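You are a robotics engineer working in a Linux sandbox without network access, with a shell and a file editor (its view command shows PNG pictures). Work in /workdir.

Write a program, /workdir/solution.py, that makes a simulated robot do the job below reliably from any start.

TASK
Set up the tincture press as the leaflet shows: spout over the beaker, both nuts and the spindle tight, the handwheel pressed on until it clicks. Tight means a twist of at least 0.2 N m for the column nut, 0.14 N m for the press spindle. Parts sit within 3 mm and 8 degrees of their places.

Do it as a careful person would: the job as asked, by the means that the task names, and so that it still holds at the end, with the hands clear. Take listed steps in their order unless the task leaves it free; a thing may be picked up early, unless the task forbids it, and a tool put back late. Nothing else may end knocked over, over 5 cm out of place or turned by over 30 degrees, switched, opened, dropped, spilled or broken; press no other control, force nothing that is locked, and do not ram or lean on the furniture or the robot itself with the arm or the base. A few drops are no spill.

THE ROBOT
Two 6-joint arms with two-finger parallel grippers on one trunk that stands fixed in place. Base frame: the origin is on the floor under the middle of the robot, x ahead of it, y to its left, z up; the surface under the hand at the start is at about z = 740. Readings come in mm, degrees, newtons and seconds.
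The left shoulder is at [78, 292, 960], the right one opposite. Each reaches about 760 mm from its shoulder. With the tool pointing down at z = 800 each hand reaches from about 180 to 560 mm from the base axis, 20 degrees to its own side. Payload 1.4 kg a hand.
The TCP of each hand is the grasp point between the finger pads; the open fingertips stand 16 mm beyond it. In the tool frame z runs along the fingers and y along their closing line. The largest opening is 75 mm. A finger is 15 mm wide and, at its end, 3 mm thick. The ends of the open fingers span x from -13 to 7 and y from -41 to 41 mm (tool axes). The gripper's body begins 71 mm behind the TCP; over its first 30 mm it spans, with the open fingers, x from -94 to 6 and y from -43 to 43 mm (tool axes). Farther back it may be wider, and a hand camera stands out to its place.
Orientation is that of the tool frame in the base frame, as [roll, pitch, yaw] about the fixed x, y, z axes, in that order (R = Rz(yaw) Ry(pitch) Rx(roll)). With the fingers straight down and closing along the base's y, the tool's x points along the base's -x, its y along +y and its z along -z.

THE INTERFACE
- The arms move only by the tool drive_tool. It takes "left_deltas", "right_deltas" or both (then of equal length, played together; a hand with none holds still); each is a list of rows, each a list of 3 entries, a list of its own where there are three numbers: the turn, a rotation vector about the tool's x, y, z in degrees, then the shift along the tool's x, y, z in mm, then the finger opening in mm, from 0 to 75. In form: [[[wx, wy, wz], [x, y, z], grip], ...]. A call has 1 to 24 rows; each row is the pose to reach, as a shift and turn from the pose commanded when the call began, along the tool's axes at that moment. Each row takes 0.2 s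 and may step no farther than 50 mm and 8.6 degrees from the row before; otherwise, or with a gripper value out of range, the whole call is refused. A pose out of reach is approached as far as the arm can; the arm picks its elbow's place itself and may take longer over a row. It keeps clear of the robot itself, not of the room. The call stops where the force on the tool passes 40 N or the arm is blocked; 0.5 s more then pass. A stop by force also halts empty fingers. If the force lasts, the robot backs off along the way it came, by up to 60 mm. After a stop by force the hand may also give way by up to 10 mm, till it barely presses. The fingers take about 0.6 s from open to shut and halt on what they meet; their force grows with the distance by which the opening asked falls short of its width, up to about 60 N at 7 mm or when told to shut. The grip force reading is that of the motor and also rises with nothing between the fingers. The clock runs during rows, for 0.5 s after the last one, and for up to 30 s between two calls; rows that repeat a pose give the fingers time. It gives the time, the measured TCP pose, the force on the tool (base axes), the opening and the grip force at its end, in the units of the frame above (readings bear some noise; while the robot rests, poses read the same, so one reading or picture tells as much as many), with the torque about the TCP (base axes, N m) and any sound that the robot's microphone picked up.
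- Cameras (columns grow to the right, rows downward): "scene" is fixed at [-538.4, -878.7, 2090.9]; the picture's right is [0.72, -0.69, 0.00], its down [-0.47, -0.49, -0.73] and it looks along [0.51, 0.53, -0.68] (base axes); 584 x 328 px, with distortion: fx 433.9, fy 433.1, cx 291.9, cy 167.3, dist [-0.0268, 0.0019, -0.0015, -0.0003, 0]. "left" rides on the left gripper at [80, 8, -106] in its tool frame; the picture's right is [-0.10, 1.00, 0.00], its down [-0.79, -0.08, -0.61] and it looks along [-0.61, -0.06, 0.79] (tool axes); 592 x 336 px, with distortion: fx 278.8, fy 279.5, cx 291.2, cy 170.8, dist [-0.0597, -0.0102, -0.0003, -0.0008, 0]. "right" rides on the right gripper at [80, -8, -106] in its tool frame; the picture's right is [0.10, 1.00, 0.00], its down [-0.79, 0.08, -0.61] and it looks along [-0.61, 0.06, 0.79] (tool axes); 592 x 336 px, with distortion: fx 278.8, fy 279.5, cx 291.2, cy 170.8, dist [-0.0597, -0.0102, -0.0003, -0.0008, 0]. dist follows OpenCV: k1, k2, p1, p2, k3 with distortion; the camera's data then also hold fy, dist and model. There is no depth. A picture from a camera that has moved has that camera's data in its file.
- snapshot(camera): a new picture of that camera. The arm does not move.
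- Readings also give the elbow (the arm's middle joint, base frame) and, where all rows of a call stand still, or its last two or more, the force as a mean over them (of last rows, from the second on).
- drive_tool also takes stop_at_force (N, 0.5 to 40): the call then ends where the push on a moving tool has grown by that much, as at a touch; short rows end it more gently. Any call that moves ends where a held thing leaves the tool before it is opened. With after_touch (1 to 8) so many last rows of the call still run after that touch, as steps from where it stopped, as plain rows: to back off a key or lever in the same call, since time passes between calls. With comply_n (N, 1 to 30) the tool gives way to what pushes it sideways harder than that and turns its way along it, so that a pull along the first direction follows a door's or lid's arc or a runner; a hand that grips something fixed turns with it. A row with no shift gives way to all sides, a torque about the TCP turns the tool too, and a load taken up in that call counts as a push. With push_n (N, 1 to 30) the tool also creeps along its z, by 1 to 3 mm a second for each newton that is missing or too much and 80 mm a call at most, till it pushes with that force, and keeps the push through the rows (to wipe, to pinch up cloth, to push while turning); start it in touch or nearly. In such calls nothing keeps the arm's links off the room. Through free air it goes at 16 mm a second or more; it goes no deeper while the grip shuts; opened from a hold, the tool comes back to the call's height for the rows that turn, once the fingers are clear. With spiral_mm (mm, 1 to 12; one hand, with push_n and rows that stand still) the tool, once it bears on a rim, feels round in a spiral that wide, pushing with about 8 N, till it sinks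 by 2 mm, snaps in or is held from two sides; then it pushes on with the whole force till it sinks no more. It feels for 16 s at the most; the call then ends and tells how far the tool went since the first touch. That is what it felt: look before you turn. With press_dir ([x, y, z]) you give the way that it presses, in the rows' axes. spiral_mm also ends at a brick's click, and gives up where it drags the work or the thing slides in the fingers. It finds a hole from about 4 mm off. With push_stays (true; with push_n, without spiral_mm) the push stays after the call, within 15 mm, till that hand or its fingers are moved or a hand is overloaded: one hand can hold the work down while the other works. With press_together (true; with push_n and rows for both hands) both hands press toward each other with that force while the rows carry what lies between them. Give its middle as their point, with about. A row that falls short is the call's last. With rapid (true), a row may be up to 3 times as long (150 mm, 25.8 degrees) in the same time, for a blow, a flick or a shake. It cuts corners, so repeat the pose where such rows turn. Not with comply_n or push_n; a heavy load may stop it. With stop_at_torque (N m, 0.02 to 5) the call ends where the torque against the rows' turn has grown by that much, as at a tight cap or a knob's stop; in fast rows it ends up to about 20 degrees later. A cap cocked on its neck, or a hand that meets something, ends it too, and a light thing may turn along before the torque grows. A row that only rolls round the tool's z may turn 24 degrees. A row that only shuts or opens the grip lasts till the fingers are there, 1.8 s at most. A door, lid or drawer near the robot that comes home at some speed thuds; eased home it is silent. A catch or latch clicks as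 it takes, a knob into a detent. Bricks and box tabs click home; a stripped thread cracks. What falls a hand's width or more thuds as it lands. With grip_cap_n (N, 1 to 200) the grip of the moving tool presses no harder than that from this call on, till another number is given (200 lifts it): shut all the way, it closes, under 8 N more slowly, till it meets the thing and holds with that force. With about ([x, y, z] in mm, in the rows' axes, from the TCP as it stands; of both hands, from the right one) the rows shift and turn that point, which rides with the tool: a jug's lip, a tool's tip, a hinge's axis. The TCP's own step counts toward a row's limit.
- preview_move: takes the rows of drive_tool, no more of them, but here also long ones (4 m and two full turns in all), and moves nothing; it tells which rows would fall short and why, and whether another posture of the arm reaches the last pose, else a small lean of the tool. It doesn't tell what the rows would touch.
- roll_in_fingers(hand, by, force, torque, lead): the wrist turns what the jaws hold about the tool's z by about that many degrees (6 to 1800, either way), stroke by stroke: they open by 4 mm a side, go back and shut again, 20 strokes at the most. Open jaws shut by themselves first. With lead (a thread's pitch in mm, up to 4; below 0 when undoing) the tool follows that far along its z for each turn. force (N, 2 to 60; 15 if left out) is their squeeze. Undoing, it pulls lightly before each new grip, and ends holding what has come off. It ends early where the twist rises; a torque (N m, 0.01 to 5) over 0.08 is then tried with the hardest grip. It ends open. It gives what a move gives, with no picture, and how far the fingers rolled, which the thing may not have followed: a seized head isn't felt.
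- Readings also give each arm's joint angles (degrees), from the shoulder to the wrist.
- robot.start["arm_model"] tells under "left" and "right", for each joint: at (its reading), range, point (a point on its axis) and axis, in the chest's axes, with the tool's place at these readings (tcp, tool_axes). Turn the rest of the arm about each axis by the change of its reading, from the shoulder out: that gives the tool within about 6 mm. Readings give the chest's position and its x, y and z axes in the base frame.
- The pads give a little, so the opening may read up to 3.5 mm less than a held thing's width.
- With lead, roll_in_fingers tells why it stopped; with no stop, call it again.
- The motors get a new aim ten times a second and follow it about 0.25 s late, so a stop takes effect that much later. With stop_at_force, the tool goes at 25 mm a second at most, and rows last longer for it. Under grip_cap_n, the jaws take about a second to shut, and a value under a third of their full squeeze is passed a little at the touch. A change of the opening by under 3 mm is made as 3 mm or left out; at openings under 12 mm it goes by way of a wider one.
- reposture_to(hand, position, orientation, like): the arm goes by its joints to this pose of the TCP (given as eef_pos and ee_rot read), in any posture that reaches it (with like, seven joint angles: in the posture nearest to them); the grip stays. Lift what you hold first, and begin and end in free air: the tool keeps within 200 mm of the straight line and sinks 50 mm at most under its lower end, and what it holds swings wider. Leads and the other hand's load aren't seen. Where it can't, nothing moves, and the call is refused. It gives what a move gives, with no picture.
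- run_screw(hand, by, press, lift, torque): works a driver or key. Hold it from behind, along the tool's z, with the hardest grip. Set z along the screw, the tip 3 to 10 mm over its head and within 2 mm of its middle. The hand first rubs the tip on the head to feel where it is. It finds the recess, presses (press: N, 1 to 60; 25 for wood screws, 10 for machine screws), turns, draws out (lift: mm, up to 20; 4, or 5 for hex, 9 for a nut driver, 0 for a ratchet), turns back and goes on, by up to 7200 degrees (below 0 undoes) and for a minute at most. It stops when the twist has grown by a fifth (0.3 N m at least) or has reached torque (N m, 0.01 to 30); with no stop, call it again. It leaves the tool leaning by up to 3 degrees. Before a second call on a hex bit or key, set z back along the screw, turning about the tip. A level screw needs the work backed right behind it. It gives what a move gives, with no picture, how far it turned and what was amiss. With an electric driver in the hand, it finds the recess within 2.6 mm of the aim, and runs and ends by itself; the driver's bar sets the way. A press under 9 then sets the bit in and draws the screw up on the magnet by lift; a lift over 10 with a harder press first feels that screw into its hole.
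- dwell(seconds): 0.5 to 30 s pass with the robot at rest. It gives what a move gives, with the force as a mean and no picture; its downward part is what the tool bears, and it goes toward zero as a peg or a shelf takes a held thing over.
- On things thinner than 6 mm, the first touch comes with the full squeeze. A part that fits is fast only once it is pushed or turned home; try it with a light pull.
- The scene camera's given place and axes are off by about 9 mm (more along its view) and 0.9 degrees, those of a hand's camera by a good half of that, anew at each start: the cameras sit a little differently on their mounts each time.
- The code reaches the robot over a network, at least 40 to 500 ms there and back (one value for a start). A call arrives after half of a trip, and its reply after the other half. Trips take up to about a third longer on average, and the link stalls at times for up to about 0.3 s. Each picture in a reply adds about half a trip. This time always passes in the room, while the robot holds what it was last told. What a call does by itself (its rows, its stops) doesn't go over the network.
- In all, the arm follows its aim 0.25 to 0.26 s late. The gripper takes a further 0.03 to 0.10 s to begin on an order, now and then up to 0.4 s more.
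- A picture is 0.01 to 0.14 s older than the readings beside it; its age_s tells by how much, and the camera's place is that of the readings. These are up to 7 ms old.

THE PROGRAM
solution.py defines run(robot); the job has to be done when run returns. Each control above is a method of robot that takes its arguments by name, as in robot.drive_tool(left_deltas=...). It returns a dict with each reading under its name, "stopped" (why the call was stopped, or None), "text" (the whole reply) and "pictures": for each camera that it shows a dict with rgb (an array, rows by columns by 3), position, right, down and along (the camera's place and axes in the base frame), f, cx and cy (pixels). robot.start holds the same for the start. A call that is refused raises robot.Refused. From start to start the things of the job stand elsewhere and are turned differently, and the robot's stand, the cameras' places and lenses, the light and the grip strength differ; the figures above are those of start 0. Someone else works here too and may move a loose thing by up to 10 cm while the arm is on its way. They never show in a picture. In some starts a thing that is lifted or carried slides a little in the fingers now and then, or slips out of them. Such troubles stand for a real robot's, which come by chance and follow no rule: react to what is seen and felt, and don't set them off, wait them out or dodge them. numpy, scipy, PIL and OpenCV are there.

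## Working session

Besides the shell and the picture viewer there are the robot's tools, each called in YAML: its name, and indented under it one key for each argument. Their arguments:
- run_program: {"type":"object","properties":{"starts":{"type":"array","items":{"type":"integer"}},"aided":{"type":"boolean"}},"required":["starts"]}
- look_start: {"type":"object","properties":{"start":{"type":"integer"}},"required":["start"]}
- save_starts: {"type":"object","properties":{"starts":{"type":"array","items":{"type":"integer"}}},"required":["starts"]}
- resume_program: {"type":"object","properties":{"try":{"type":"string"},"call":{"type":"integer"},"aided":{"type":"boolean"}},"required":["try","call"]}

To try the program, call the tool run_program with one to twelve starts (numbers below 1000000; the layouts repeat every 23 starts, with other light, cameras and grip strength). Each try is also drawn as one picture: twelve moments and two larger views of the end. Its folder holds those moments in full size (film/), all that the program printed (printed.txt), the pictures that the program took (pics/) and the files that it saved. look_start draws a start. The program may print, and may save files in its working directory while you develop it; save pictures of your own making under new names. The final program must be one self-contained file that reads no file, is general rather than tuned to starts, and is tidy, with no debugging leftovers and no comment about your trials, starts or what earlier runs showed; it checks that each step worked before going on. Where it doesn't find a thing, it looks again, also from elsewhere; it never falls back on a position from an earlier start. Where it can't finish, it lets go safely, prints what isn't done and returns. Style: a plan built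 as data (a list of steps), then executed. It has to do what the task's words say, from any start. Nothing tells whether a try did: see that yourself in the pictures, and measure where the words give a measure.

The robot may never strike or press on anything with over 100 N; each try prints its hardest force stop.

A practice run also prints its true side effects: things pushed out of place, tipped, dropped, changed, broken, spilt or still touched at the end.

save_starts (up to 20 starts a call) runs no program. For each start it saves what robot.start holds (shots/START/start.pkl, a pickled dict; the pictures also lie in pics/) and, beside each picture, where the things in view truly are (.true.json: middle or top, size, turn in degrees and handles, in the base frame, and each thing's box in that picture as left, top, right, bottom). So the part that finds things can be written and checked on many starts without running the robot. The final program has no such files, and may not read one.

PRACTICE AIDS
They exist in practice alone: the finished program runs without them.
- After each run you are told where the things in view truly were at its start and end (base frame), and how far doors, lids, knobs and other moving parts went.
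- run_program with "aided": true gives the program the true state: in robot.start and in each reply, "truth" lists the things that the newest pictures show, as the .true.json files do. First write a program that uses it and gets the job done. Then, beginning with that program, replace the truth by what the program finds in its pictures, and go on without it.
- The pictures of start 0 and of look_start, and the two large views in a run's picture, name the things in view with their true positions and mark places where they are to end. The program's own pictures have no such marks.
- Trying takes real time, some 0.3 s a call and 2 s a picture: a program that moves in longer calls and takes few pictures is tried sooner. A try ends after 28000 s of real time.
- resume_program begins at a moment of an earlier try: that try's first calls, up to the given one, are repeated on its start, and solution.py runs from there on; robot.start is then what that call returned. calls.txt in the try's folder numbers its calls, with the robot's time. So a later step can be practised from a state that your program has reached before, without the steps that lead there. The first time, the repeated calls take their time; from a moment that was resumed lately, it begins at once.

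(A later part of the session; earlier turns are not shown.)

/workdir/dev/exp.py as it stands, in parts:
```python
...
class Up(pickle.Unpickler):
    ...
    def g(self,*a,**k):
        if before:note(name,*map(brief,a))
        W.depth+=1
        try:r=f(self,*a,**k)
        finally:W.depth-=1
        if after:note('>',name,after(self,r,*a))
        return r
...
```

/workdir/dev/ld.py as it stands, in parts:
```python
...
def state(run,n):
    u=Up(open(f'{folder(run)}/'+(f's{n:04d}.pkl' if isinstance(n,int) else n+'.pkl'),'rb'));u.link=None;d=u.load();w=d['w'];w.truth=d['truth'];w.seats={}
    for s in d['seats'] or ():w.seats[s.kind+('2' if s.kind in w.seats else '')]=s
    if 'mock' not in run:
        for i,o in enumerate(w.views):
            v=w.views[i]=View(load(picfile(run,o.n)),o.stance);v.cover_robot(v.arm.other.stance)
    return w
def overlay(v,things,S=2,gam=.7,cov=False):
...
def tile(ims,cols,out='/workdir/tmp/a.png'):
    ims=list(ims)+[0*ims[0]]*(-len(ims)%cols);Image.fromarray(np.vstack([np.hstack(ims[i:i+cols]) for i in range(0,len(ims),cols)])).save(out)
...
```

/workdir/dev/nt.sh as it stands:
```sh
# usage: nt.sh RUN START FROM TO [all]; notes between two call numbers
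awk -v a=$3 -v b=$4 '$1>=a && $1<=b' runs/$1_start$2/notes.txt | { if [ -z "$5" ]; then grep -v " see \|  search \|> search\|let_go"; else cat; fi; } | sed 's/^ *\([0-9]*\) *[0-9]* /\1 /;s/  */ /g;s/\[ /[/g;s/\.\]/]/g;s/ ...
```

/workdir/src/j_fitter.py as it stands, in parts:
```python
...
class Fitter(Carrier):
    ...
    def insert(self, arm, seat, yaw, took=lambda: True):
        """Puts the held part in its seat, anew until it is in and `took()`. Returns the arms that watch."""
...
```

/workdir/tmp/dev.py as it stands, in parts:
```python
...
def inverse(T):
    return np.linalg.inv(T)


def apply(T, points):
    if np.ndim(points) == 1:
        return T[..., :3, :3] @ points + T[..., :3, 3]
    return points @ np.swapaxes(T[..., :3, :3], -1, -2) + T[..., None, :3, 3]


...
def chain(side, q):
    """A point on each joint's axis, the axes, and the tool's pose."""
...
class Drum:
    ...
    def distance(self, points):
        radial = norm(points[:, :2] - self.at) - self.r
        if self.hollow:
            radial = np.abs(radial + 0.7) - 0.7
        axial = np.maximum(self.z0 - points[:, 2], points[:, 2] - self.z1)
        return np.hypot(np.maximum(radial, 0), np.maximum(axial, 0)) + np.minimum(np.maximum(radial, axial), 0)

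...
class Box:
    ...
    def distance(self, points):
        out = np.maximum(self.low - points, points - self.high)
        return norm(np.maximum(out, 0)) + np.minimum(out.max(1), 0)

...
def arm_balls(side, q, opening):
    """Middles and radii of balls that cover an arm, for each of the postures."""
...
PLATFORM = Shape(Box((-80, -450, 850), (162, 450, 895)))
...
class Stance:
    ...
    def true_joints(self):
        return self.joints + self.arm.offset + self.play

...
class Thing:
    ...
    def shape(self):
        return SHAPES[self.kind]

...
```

View /workdir/tmp/a.png

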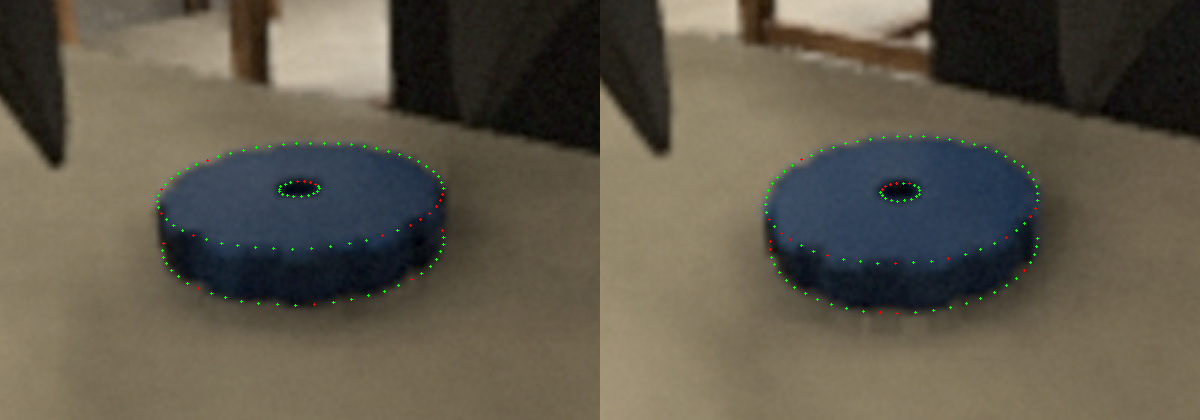

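```bash
cd /workdir && cat > tmp/t2.py <<'EOF'
import sys;sys.path.insert(0,'dev')
from ld import *
def show(r,n):
    w=state(r,n);a=w.views[0].arm;q=a.stance.true_joints();P,R=arm_balls(a.side,q,a.opening);g=PLATFORM.distance(P)-R;k=6+g[6:].argmin()
    print(r,n,a.side,'q',a.joints,'aim',a.aim,'\n   platform',round(g[k],1),k,R[k],P[k],[(t.kind,round(float((t.shape.distance(apply(inverse(t.pose),P))-R).min()))) for t in w.things if (t.shape.distance(apply(inverse(t.pose),P))-R).min()<15],chain(a.side,q)[0][2:5].round().tolist())
for a in sys.argv[2:]:show(sys.argv[1],int(a))
EOF
python tmp/t2.py 018_start0 82 85 96 107 118; python tmp/t2.py 018_start20 68 71;sed -n '82,86p' runs/018_start0/calls.txt;  sh dev/nt.sh 018 20 17 73; ls runs/018_start0/film
```

```text
018_start0 82 left q [ 41.52  21.77 132.2   21.86  49.43 -83.36] aim [ 41.54  22.23 133.54  20.9   48.55 -83.22] 
   platform 26.4 287 32.0 [220.29  73.64 898.68] [] [[151.0, 221.0, 1204.0], [273.0, 115.0, 1010.0], [276.0, 113.0, 936.0]]
018_start0 85 left q [ 41.93  23.24 131.65  20.85  49.5  -82.87] aim [ 43.12  25.22 134.01  14.95  49.18 -80.95] 
   platform 26.3 287 32.0 [220.25  69.98 893.4 ] [('plate', 9)] [[155.0, 216.0, 1202.0], [273.0, 112.0, 1005.0], [276.0, 109.0, 931.0]]
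018_start0 96 left q [ 44.31  23.24 127.52  28.85  54.28 -89.17] aim [ 46.    26.06 130.17  21.95  53.91 -87.19] 
   platform 23.3 287 32.0 [217.02  65.8  900.39] [] [[151.0, 213.0, 1202.0], [275.0, 94.0, 1017.0], [274.0, 95.0, 943.0]]
018_start0 107 left q [ 41.64  24.59 127.01  30.24  49.69 -92.91] aim [ 43.27  27.65 129.65  23.15  48.97 -90.74] 
   platform 29.8 287 32.0 [223.6  73.4 900.2] [] [[159.0, 214.0, 1199.0], [286.0, 102.0, 1012.0], [283.0, 105.0, 938.0]]
018_start0 118 left q [ 41.75  19.16 136.11  14.16  50.22 -73.47] aim [ 43.58  23.07 138.6    6.13  50.24 -70.95] 
   platform 21.2 82 6.0 [189.17 101.12 851.75] [] [[141.0, 228.0, 1209.0], [259.0, 125.0, 1011.0], [268.0, 117.0, 938.0]]
018_start20 68 left q [ 27.45  26.91 114.1   24.27  96.84  28.11] aim [ 27.08  30.15 115.3   20.83  97.2   28.46] 
   platform 71.6 297 34.0 [267.59 141.32 887.02] [] [[185.0, 234.0, 1195.0], [364.0, 141.0, 1043.0], [380.0, 132.0, 972.0]]
018_start20 71 left q [ 26.66  31.55 114.08  20.38  96.51  27.31] aim [ 26.71  33.26 114.71  17.69  96.93  28.14] 
   platform 77.1 297 34.0 [273.09 144.73 861.61] [('plate', 11)] [[203.0, 228.0, 1184.0], [371.0, 143.0, 1016.0], [387.0, 135.0, 944.0]]
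82 155.0 s snapshot
83 156.3 s drive_tool
84 159.8 s drive_tool
85 160.0 s snapshot
86 164.6 s drive_tool
17 examine [592.6 97.2 750 ] 285.5
20 examine [693.2 310.4 751.7] 285.5
22 examine [680.4 123.5 751.1] 285.5
24 examine [290 0 750] 285.5
26 examine [290 -200 750] 285.5
29 examine [290 200 750] 285.5
32 examine [470 0 750] 285.5
34 examine [290 -400 750] 285.5
37 examine [290 400 750] 285.5
40 examine [470 -200 750] 285.5
43 examine [470 200 750] 285.5
46 examine [470 -400 750] 285.5
49 examine [470 400 750] 285.5
52 examine [650 0 750] 285.5
54 examine [650 -200 750] 285.5
57 examine [650 200 750] 285.5
60 examine [650 -400 750] 285.5
63 > survey [([-0.1, 0.7, -1.3, 1.3, -0.2, -2 ]), ([-0 , -1 , 1.6, -2.6, 1 , 0.5])] block s0.00 e[1 -2 0] z12 t0/0; plate s0.00 e[2 -2 0] z5 t0/0; herb s0.00 e[4 0 0] z24
63 DONE 0 g
63 STEP 1 draw the base near
63 > plan_haul haul c4.5 R pt[72 22 110] pitch60 to[467 162] way['plate']
63 put_aside plate .
63 take plate .
66 > confirm True plate s0.67 e[2 -1 0] z5 t0/0
66 grasp L plate [-4 0 20]p15
73 SETBACK the jaws missed the plate ['place_base', 'haul', 'put_aside', 'take', 'grasp']
73 recover
00_0s.png
01_40s.png
02_51s.png
03_73s.png
04_85s.png
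05_106s.png
06_122s.png
07_148s.png
08_165s.png
09_196s.png
10_220s.png
11_254s.png
```

```bash
cd /workdir && python - <<'EOF'
import sys;sys.path.insert(0,'dev')
from ld import *
ims=[]
for r,n in ('018_start20',66),('018_start20',71),('018_start20',20),('018_start20',24):
    w=state(r,n);ims.append(overlay(w.views[0],w.things,1));print([(t['name'][-6:],t['centre']) for t in w.truth if t['name'] in('small beaker','drain plate','press spindle')])
tile(ims,2)
EOF
```

```text
[('beaker', [319.0, 192.0, 760.0]), (' plate', [389.0, 136.0, 745.0]), ('pindle', [624.0, 97.0, 751.0])]
[('beaker', [319.0, 192.0, 760.0]), (' plate', [389.0, 136.0, 745.0]), ('pindle', [624.0, 97.0, 751.0])]
[('beaker', [319.0, 192.0, 760.0]), (' plate', [389.0, 136.0, 745.0]), ('pindle', [624.0, 97.0, 751.0])]
[('beaker', [319.0, 192.0, 760.0]), (' plate', [389.0, 136.0, 745.0]), ('pindle', [624.0, 97.0, 751.0])]
```

View /workdir/tmp/a.png

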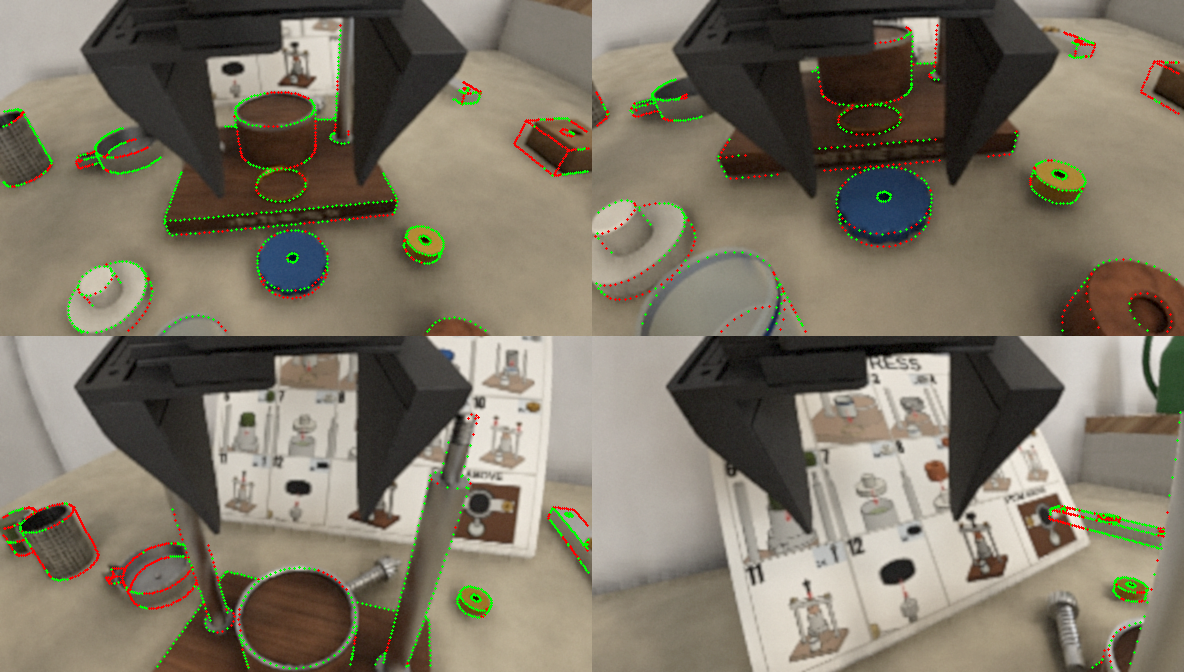

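```bash
cd /workdir; ls; wc -l src/*.py; cat src/a_geometry.py src/b_shapes.py
```

```text
__pycache__
dev
mk.sh
old
pics
runs
shots
solution.py
src
start0
tmp
   186 src/a_geometry.py
   226 src/b_shapes.py
   244 src/c_vision.py
   181 src/d_belief.py
   216 src/e_arms.py
   289 src/f_planning.py
   153 src/g_finding.py
   142 src/h_scout.py
   282 src/i_carrier.py
   285 src/j_fitter.py
    71 src/k_plan.py
  2275 total
import contextlib
import functools
import itertools
import math
import time
from dataclasses import dataclass, field, replace

import cv2
import numpy as np
from scipy.linalg import block_diag
from scipy.optimize import least_squares
from scipy.spatial.transform import Rotation

# ---------------------------------------------------------------- geometry (mm, degrees)

TABLE = 740.0
UP = np.array([0.0, 0.0, 1.0])
DOWN = np.diag([-1.0, 1.0, -1.0])


def spin(axis, angle):
    """The turn round a coordinate axis. Like most helpers here, it also takes arrays."""
    a, i, j = np.radians(angle), (axis + 1) % 3, (axis + 2) % 3
    R = np.zeros(a.shape + (3, 3))
    R[..., axis, axis] = 1
    R[..., i, i] = R[..., j, j] = np.cos(a)
    R[..., j, i], R[..., i, j] = np.sin(a), -np.sin(a)
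    return R


rot_x, rot_y, rot_z = (functools.partial(spin, axis) for axis in range(3))


def rot(vector):
    return cv2.Rodrigues(np.radians(np.asarray(vector, float)))[0]


def rotvec(R):
    return Rotation.from_matrix(R).as_rotvec(degrees=True)


def pose(R=np.eye(3), p=np.zeros(3)):
    T = np.zeros(np.broadcast_shapes(R.shape[:-2], np.shape(p)[:-1]) + (4, 4))
    T[..., :3, :3], T[..., :3, 3], T[..., 3, 3] = R, p, 1
    return T


def inverse(T):
    return np.linalg.inv(T)


def apply(T, points):
    if np.ndim(points) == 1:
        return T[..., :3, :3] @ points + T[..., :3, 3]
    return points @ np.swapaxes(T[..., :3, :3], -1, -2) + T[..., None, :3, 3]


def shifted(T, by):
    return pose(T[..., :3, :3], T[..., :3, 3] + by)


def raised(T, by):
    return shifted(T, np.multiply.outer(by, UP))


def turned(T, angle, about):
    """T after a turn round the vertical through a point."""
    R = rot_z(angle)
    return pose(R, about - (R @ about[..., None])[..., 0]) @ T


def between(A, B, t):
    return pose(A[:3, :3] @ rot(rotvec(A[:3, :3].T @ B[:3, :3]) * t), A[:3, 3] * (1 - t) + B[:3, 3] * t)


def on_table(x, y, yaw=0.0):
    return pose(rot_z(yaw), [x, y, TABLE])


def hand_pose(p, yaw, pitch):
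    """The fingers close level and point `pitch` off straight down, towards `yaw`."""
    return pose(rot_z(yaw) @ rot_y(np.negative(pitch)) @ DOWN, p)


def wrap(angle, period=360.0):
    return (angle + period / 2) % period - period / 2


def bearing(v):
    return np.degrees(np.arctan2(v[..., 1], v[..., 0]))


def heading(angle):
    return rot_z(angle)[..., 0]


def yaw_of(T):
    return bearing(T[..., :3, 0])


def tilt_of(T):
    return np.degrees(np.arccos(np.clip(T[..., 2, 2], -1, 1)))


def norm(v):
    return np.sqrt(np.square(v).sum(-1))


def unit(v):
    return v / (norm(v)[..., None] + 1e-9)


def grid(*axes):
    return np.stack(np.meshgrid(*axes, indexing="ij"), -1).reshape(-1, len(axes))


def span(half, step):
    n = int(half / step + 1e-6)
    return np.arange(-n, n + 1) * step


def best_of(costs):
    return np.unravel_index(costs.argmin(), costs.shape)


# ---------------------------------------------------------------- arm kinematics

SIGN = {"left": 1, "right": -1}
LOW = np.array([-148.0, -88, 2, -88, 2, -118])
HIGH = np.array([173.0, 118, 175, 88, 178, 118])
UPPER_ARM, FOREARM, WRIST = 264.0, np.array([245.0, 0, 60]), 74.0
HAND = np.array([44.0, 0, 166.3])


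def shoulder(side):
    return np.array([60.0, 300.0 * SIGN[side], 960.0])


def chain(side, q):
    """A point on each joint's axis, the axes, and the tool's pose."""
    s = SIGN[side]
    A1 = rot_z(-s * q[..., 0])
    A2 = A1 @ rot_y(q[..., 1])
    A3 = A2 @ rot_y(q[..., 2] - 90)
    A4 = A3 @ rot_y(q[..., 3] - 90)
    A5 = A4 @ rot_x(s * (q[..., 4] - 90))
    R = A5 @ rot_z(s * q[..., 5]) @ DOWN
    p2 = shoulder(side) + 20 * A1[..., 0]
    p3 = p2 + UPPER_ARM * A2[..., 2]
    p4 = p3 + A3 @ FOREARM
    p5 = p4 - WRIST * A4[..., 2]
    axes = [-s * A1[..., 2], A1[..., 1], A1[..., 1], A1[..., 1], s * A4[..., 0], s * A5[..., 2]]
    return np.stack([p2 - 20 * A1[..., 0], p2, p3, p4, p5, p5], -2), np.stack(axes, -2), pose(R, p5 + R @ HAND)


def forward(side, q):
    return chain(side, q)[2]


def solve(side, T):
    """The joint angles for a tool pose. Where it is too far away, the elbow comes out stretched."""
    s = SIGN[side]
    w = T[..., :3, 3] - T[..., :3, :3] @ HAND - shoulder(side)
    azimuth = bearing(w)
    M = rot_z(-azimuth) @ T[..., :3, :3] @ DOWN
    lean = np.arctan2(M[..., 0, 2], M[..., 2, 2])
    swing = np.arcsin(np.clip(-M[..., 1, 2], -1, 1))
    roll = np.arctan2(M[..., 1, 0], M[..., 1, 1])
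    r, z = norm(w[..., :2]) - 20 + WRIST * np.sin(lean), w[..., 2] + WRIST * np.cos(lean)
    fore = norm(FOREARM)
    bend = np.arccos(np.clip((r * r + z * z - UPPER_ARM ** 2 - fore ** 2) / (2 * UPPER_ARM * fore), -1, 1))
    q2 = np.degrees(np.arctan2(r, z) - np.arctan2(fore * np.sin(bend), UPPER_ARM + fore * np.cos(bend)))
    q3 = np.degrees(bend + math.atan2(FOREARM[2], FOREARM[0]))
    return np.stack([-s * azimuth, q2, q3, np.degrees(lean) + 180 - q2 - q3,
                     90 + s * np.degrees(swing), s * np.degrees(roll)], -1)


def slack(q):
    """How many degrees the joints are from their limits and the elbow from being stretched."""
    return np.minimum(np.minimum(q - LOW, HIGH - q).min(-1), 0.6 * (q[..., 2] - 24))


def twists(side, q, about):
    """Per degree of each joint: the shift of a point riding on the tool, and the tool's turn."""
    points, axes, _ = chain(side, q)
    return np.vstack([np.radians(np.cross(axes, about - points)).T, axes.T])


# ---------------------------------------------------------------- shapes of the parts

def circle(r, z, at, step):
    n = max(10, int(2 * math.pi * r / step))
    a = (np.arange(n) + 0.5) * 2 * math.pi / n
    return (np.c_[at[0] + r * np.cos(a), at[1] + r * np.sin(a), np.full(n, z)],
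            np.c_[-np.sin(a), np.cos(a), np.zeros(n)])


def segment(a, b, step):
    a, b = np.asarray(a, float), np.asarray(b, float)
    n = max(2, int(norm(b - a) / step))
    return a + (b - a) * ((np.arange(n) + 0.5) / n)[:, None], np.tile((b - a) / norm(b - a), (n, 1))


@dataclass
class Drum:
    """A cylinder along the part's z. `shows` names its plain edges: top, bottom, sides."""
    r: float
    z0: float
    z1: float
    shows: str = "tbs"
    at: tuple = (0.0, 0.0)
    hollow: bool = False
    wire = False

    def edges(self, eye, step):
        found = [circle(self.r, z, self.at, step) for z, key in ((self.z1, "t"), (self.z0, "b")) if key in self.shows]
        if "s" in self.shows:
            away = eye[:2] - self.at
            half = math.degrees(math.acos(min(1.0, self.r / max(norm(away), 1e-6))))
            for angle in (bearing(away) - half, bearing(away) + half):
                foot = np.r_[self.at, 0.0] + self.r * heading(angle)
                found.append(segment(foot + self.z0 * UP, foot + self.z1 * UP, step))
        return found

    def hides(self, points, rays, near):
        o = points[:, :2] - self.at
        a, b = (rays[:, :2] ** 2).sum(1), (o * rays[:, :2]).sum(1)
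        disc = b * b - a * ((o * o).sum(1) - (self.r - 0.3) ** 2)
        root = np.sqrt(np.maximum(disc, 0))
        enter, leave = (-b - root) / a, (-b + root) / a
        za, zb = (self.z0 + 0.3 - points[:, 2]) / rays[:, 2], (self.z1 - 0.3 - points[:, 2]) / rays[:, 2]
        low, high = np.maximum(np.minimum(za, zb), near), np.minimum(np.maximum(za, zb), 1)
        if self.hollow:
            return (disc > 0) & (((enter > low) & (enter < high)) | ((leave > low) & (leave < high)))
        return (disc > 0) & (np.maximum(enter, low) < np.minimum(leave, high))

    def distance(self, points):
        radial = norm(points[:, :2] - self.at) - self.r
        if self.hollow:
            radial = np.abs(radial + 0.7) - 0.7
        axial = np.maximum(self.z0 - points[:, 2], points[:, 2] - self.z1)
        return np.hypot(np.maximum(radial, 0), np.maximum(axial, 0)) + np.minimum(np.maximum(radial, axial), 0)

    def skin(self):
        return [circle(self.r, z, self.at, 8)[0] for z in np.linspace(self.z0, self.z1, 2 + int((self.z1 - self.z0) / 20))]

    def corners(self):
        return grid([self.at[0] - self.r, self.at[0] + self.r], [self.at[1] - self.r, self.at[1] + self.r],
                    [self.z0, self.z1])


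@dataclass
class Box:
    low: tuple
    high: tuple
    shows: bool = True
    wire = False

    def edges(self, eye, step):
        pairs = itertools.combinations(self.corners(), 2) if self.shows else ()
        return [segment(a, b, step) for a, b in pairs if np.count_nonzero(a != b) == 1]

    def hides(self, points, rays, near):
        a, b = (np.add(self.low, 0.3) - points) / rays, (np.subtract(self.high, 0.3) - points) / rays
        return np.maximum(np.minimum(a, b).max(1), near) < np.minimum(np.maximum(a, b).min(1), 1)

    def distance(self, points):
        out = np.maximum(self.low - points, points - self.high)
        return norm(np.maximum(out, 0)) + np.minimum(out.max(1), 0)

    def skin(self):
        return [self.corners()] + [points for points, _ in Box(self.low, self.high).edges(None, 10)]

    def corners(self):
        return grid(*zip(self.low, self.high))


@dataclass
class Ring:
    """A circle drawn on a part: the edge of a hole, or the middle of a thin wire."""
    r: float
    z: float
    at: tuple = (0.0, 0.0)
    wire: bool = False
    near_half: bool = False

    def edges(self, eye, step):
        points, directions = circle(self.r, self.z, self.at, min(step, self.r / 3))
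        seen = ((points[:, :2] - self.at) * (eye - points)[:, :2]).sum(1) > (0 if self.near_half else -np.inf)
        return [(points[seen], directions[seen])]


@dataclass
class Line:
    a: tuple
    b: tuple
    wire: bool = False

    def edges(self, eye, step):
        return [segment(self.a, self.b, step)]


class Shape:
    def __init__(self, *pieces, step=3.0):
        self.pieces, self.step = pieces, step
        self.solids = [p for p in pieces if isinstance(p, (Drum, Box))]
        corners = np.vstack([p.corners() for p in self.solids])
        self.low, self.high = corners.min(0), corners.max(0)
        self.middle = (self.low + self.high) / 2
        self.radius = norm(self.high - self.low) / 2
        self.height = self.high[2]
        self.skin = np.vstack([points for solid in self.solids for points in solid.skin()])

    def outline(self, eye):
        """Points on the edges as seen from `eye`, their directions, and which are wires."""
        found = [(p, d, np.full(len(p), piece.wire)) for piece in self.pieces for p, d in piece.edges(eye, self.step)]
        return tuple(np.concatenate(column) for column in zip(*found))

    def hides(self, eye, points):
        rays = eye - points
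        rays[np.abs(rays) < 1e-6] = 1e-6
        near = 1 / norm(rays)
        return np.any([solid.hides(points, rays, near) for solid in self.solids], axis=0)

    def distance(self, points):
        return np.min([solid.distance(points) for solid in self.solids], axis=0)


PEDESTAL = (0.0, 22.0)
BEAKER_RING = (0.0, -45.5)
COLUMNS = ((72.0, 22.0), (-72.0, 22.0))
BOARD_TOP, PEDESTAL_TOP, COLUMN_TOP, STUD_TOP = 18.0, 64.0, 178.5, 205.0

SHAPES = {
    "base": Shape(Box((-100, -78, 0), (100, 78, BOARD_TOP)), Drum(42, BOARD_TOP, PEDESTAL_TOP, "bs", PEDESTAL),
                  Ring(40.5, 65.6, PEDESTAL, True), Ring(23.1, 19.9, BEAKER_RING, True),
                  *[piece for at in COLUMNS for piece in (
                      Drum(12.4, BOARD_TOP, 23.7, "t", at), Drum(7.7, 26, COLUMN_TOP, "ts", at),
                      Drum(3.9, COLUMN_TOP, STUD_TOP, "ts", at))], step=4.0),
    "beaker": Shape(Drum(20, 0, 39.6, hollow=True), Ring(20, 31.9, near_half=True), Ring(20, 35.7, near_half=True)),
    "pan": Shape(Drum(38, 0, 22, "s", hollow=True), Ring(38, 0, near_half=True), Ring(36.7, 1.6),
                 Ring(37.4, 21.6, wire=True), Box((-7, -62, 5), (7, -38, 6.5), False),
                 Line((-6.3, -61.8, 5.7), (6.3, -61.8, 5.7), True),
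                 *[line for x in (-6.3, 6.3) for line in (
                     Line((x, -38, 13.8), (x, -61.8, 13.8), True), Line((x, -61.8, 13.8), (x, -61.8, 5), True),
                     Line((1.1 * x, -38, 5), (1.1 * x, -61.8, 5)))], step=2.5),
    "plate": Shape(Drum(26.3, 0.3, 10, "tb"), Ring(3.8, 9.7)),
    "basket": Shape(Drum(29, 0, 70, "bs", hollow=True), Ring(28.4, 70, wire=True)),
    "herb": Shape(Drum(23.7, 1, 47), Ring(24, 24, wire=True, near_half=True)),
    "piston": Shape(Drum(26.4, 0, 12), Drum(10.8, 12, 29.5, "ts")),
    "block": Shape(Drum(22, 0, 24), Ring(7.6, 24)),
    "bar": Shape(Box((-88, -15, 0), (88, 15, 17.8)), Drum(13.8, 17.8, 22, "tb"), Ring(8.2, 22),
                 Ring(4.3, 17.8, (72, 0)), Ring(4.3, 17.8, (-72, 0))),
    "nut": Shape(Drum(13.9, 4, 14), Drum(8.5, 0, 4, ""), Ring(4.0, 14), step=2.0),
    "spindle": Shape(Drum(5.7, 0, 23.4, "bs"), Drum(6.3, 23.4, 60.7, "s"), Drum(12.8, 60.7, 74.3),
                     Drum(3.9, 74.3, 85.2, "ts"), step=2.0),
    "wheel": Shape(Drum(28.5, 5.8, 18), Drum(12, 0, 5.8, "")),
    "rest": Shape(Box((-32, -32, 0), (32, 32, 34)), Ring(7, 34)),
}


def lying(kind, x, y, yaw=0.0):
    """The pose of a part that lies on the table by itself."""
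    flat = pose(rot_y(-83.3) @ rot_z(180), [42, 0, 5.7]) if kind == "spindle" else pose()
    return on_table(x, y, yaw) @ flat


# Straight edges of the left gripper's fingers with the jaws shut; the right one is its mirror image.
FINGER_EDGES = np.array([
    [-8.36, -0.12, 13.25, -43.27, -1.68, -27.13], [7.11, -2.64, 12.95, 6.61, -7.1, -9.8],
    [7.1, -8.47, -15.53, 6.92, -22.85, -49.58], [3.0, -24.25, -62.44, -10.0, -24.28, -62.4],
    [-7.64, 0.12, 12.42, -36.09, 1.47, -20.13], [7.04, 3.04, 13.08, 6.91, 6.75, -7.13],
    [7.08, 7.59, -12.45, 6.64, 20.31, -41.87], [5.44, 24.47, -50.0, 4.77, 25.06, -63.89]])
FINGER_DARK_SIDE = np.array([1, -1, -1, -1, -1, 1, 1, 1])
FINGER_HULLS = (
    [[7, 0, 16], [-8, 0, 16], [7, 3, 16], [7, 7, -10], [-29, 0, -10], [-29, 4, -10]],
    [[7, 7, -10], [7, 0, -10], [-29, 0, -10], [7, 24, -47], [6, 25, -66], [-60, 0, -47], [-30, 25, -66],
     [-60, 0, -66], [6, 0, -66]])


def gripper_hulls(side, opening):
    """Convex pieces of the gripper, in the tool's frame."""
    half = opening / 2
    hulls = [(np.array(hull, float) + [0, half, 0]) * [1, way, 1] for hull in FINGER_HULLS for way in (1, -1)]
    hulls.append(grid([-10, 7], [half - 33, half + 20], [-76, -65]) * [1, SIGN[side], 1])
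    hulls.append(grid([-60, 6], [-43, 43], [-100, -75]))
    return hulls


@functools.lru_cache(maxsize=None)
def gripper_balls(side, opening):
    """The gripper as balls (x, y, z, radius in the tool's frame), with a margin that grows away from the tips."""
    points = np.vstack([np.linspace(a, b, 2 + int(norm(a - b) / 5)) for hull in gripper_hulls(side, opening)[:4]
                        for a, b in itertools.combinations(hull, 2)])
    cells = np.floor(points / np.where(points[:, 2:] > -12, [6, 3, 6], [13, 9, 13]))
    points = points[np.unique(cells, axis=0, return_index=True)[1]]
    fingers = np.c_[points, np.interp(-points[:, 2], [0, 60], [0, 6])]
    body = np.c_[grid([-70, -44, -18], [-20, 20], [-96]), np.full(6, 32)]
    return np.vstack([fingers, body, [[-44, 0, -135, 50], [-44, 0, -170, 48], [30, 0, -122, 24], [58, 0, -120, 24],
                                      [87, 8 * SIGN[side], -115, 34]]])


def arm_balls(side, q, opening):
    """Middles and radii of balls that cover an arm, for each of the postures."""
    points, _, tool = chain(side, q)
    hand = gripper_balls(side, round(opening))
    links = [np.linspace(points[..., k, :], points[..., k + 1, :], n, axis=-2) for k, n in ((1, 6), (2, 7), (3, 2))]
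    radii = np.r_[0, np.full(5, 60), np.full(7, 52), np.full(2, 48), hand[:, 3]]
    return np.concatenate(links + [apply(tool, hand[:, :3])], -2), radii


PLATFORM = Shape(Box((-80, -450, 850), (162, 450, 895)))
```

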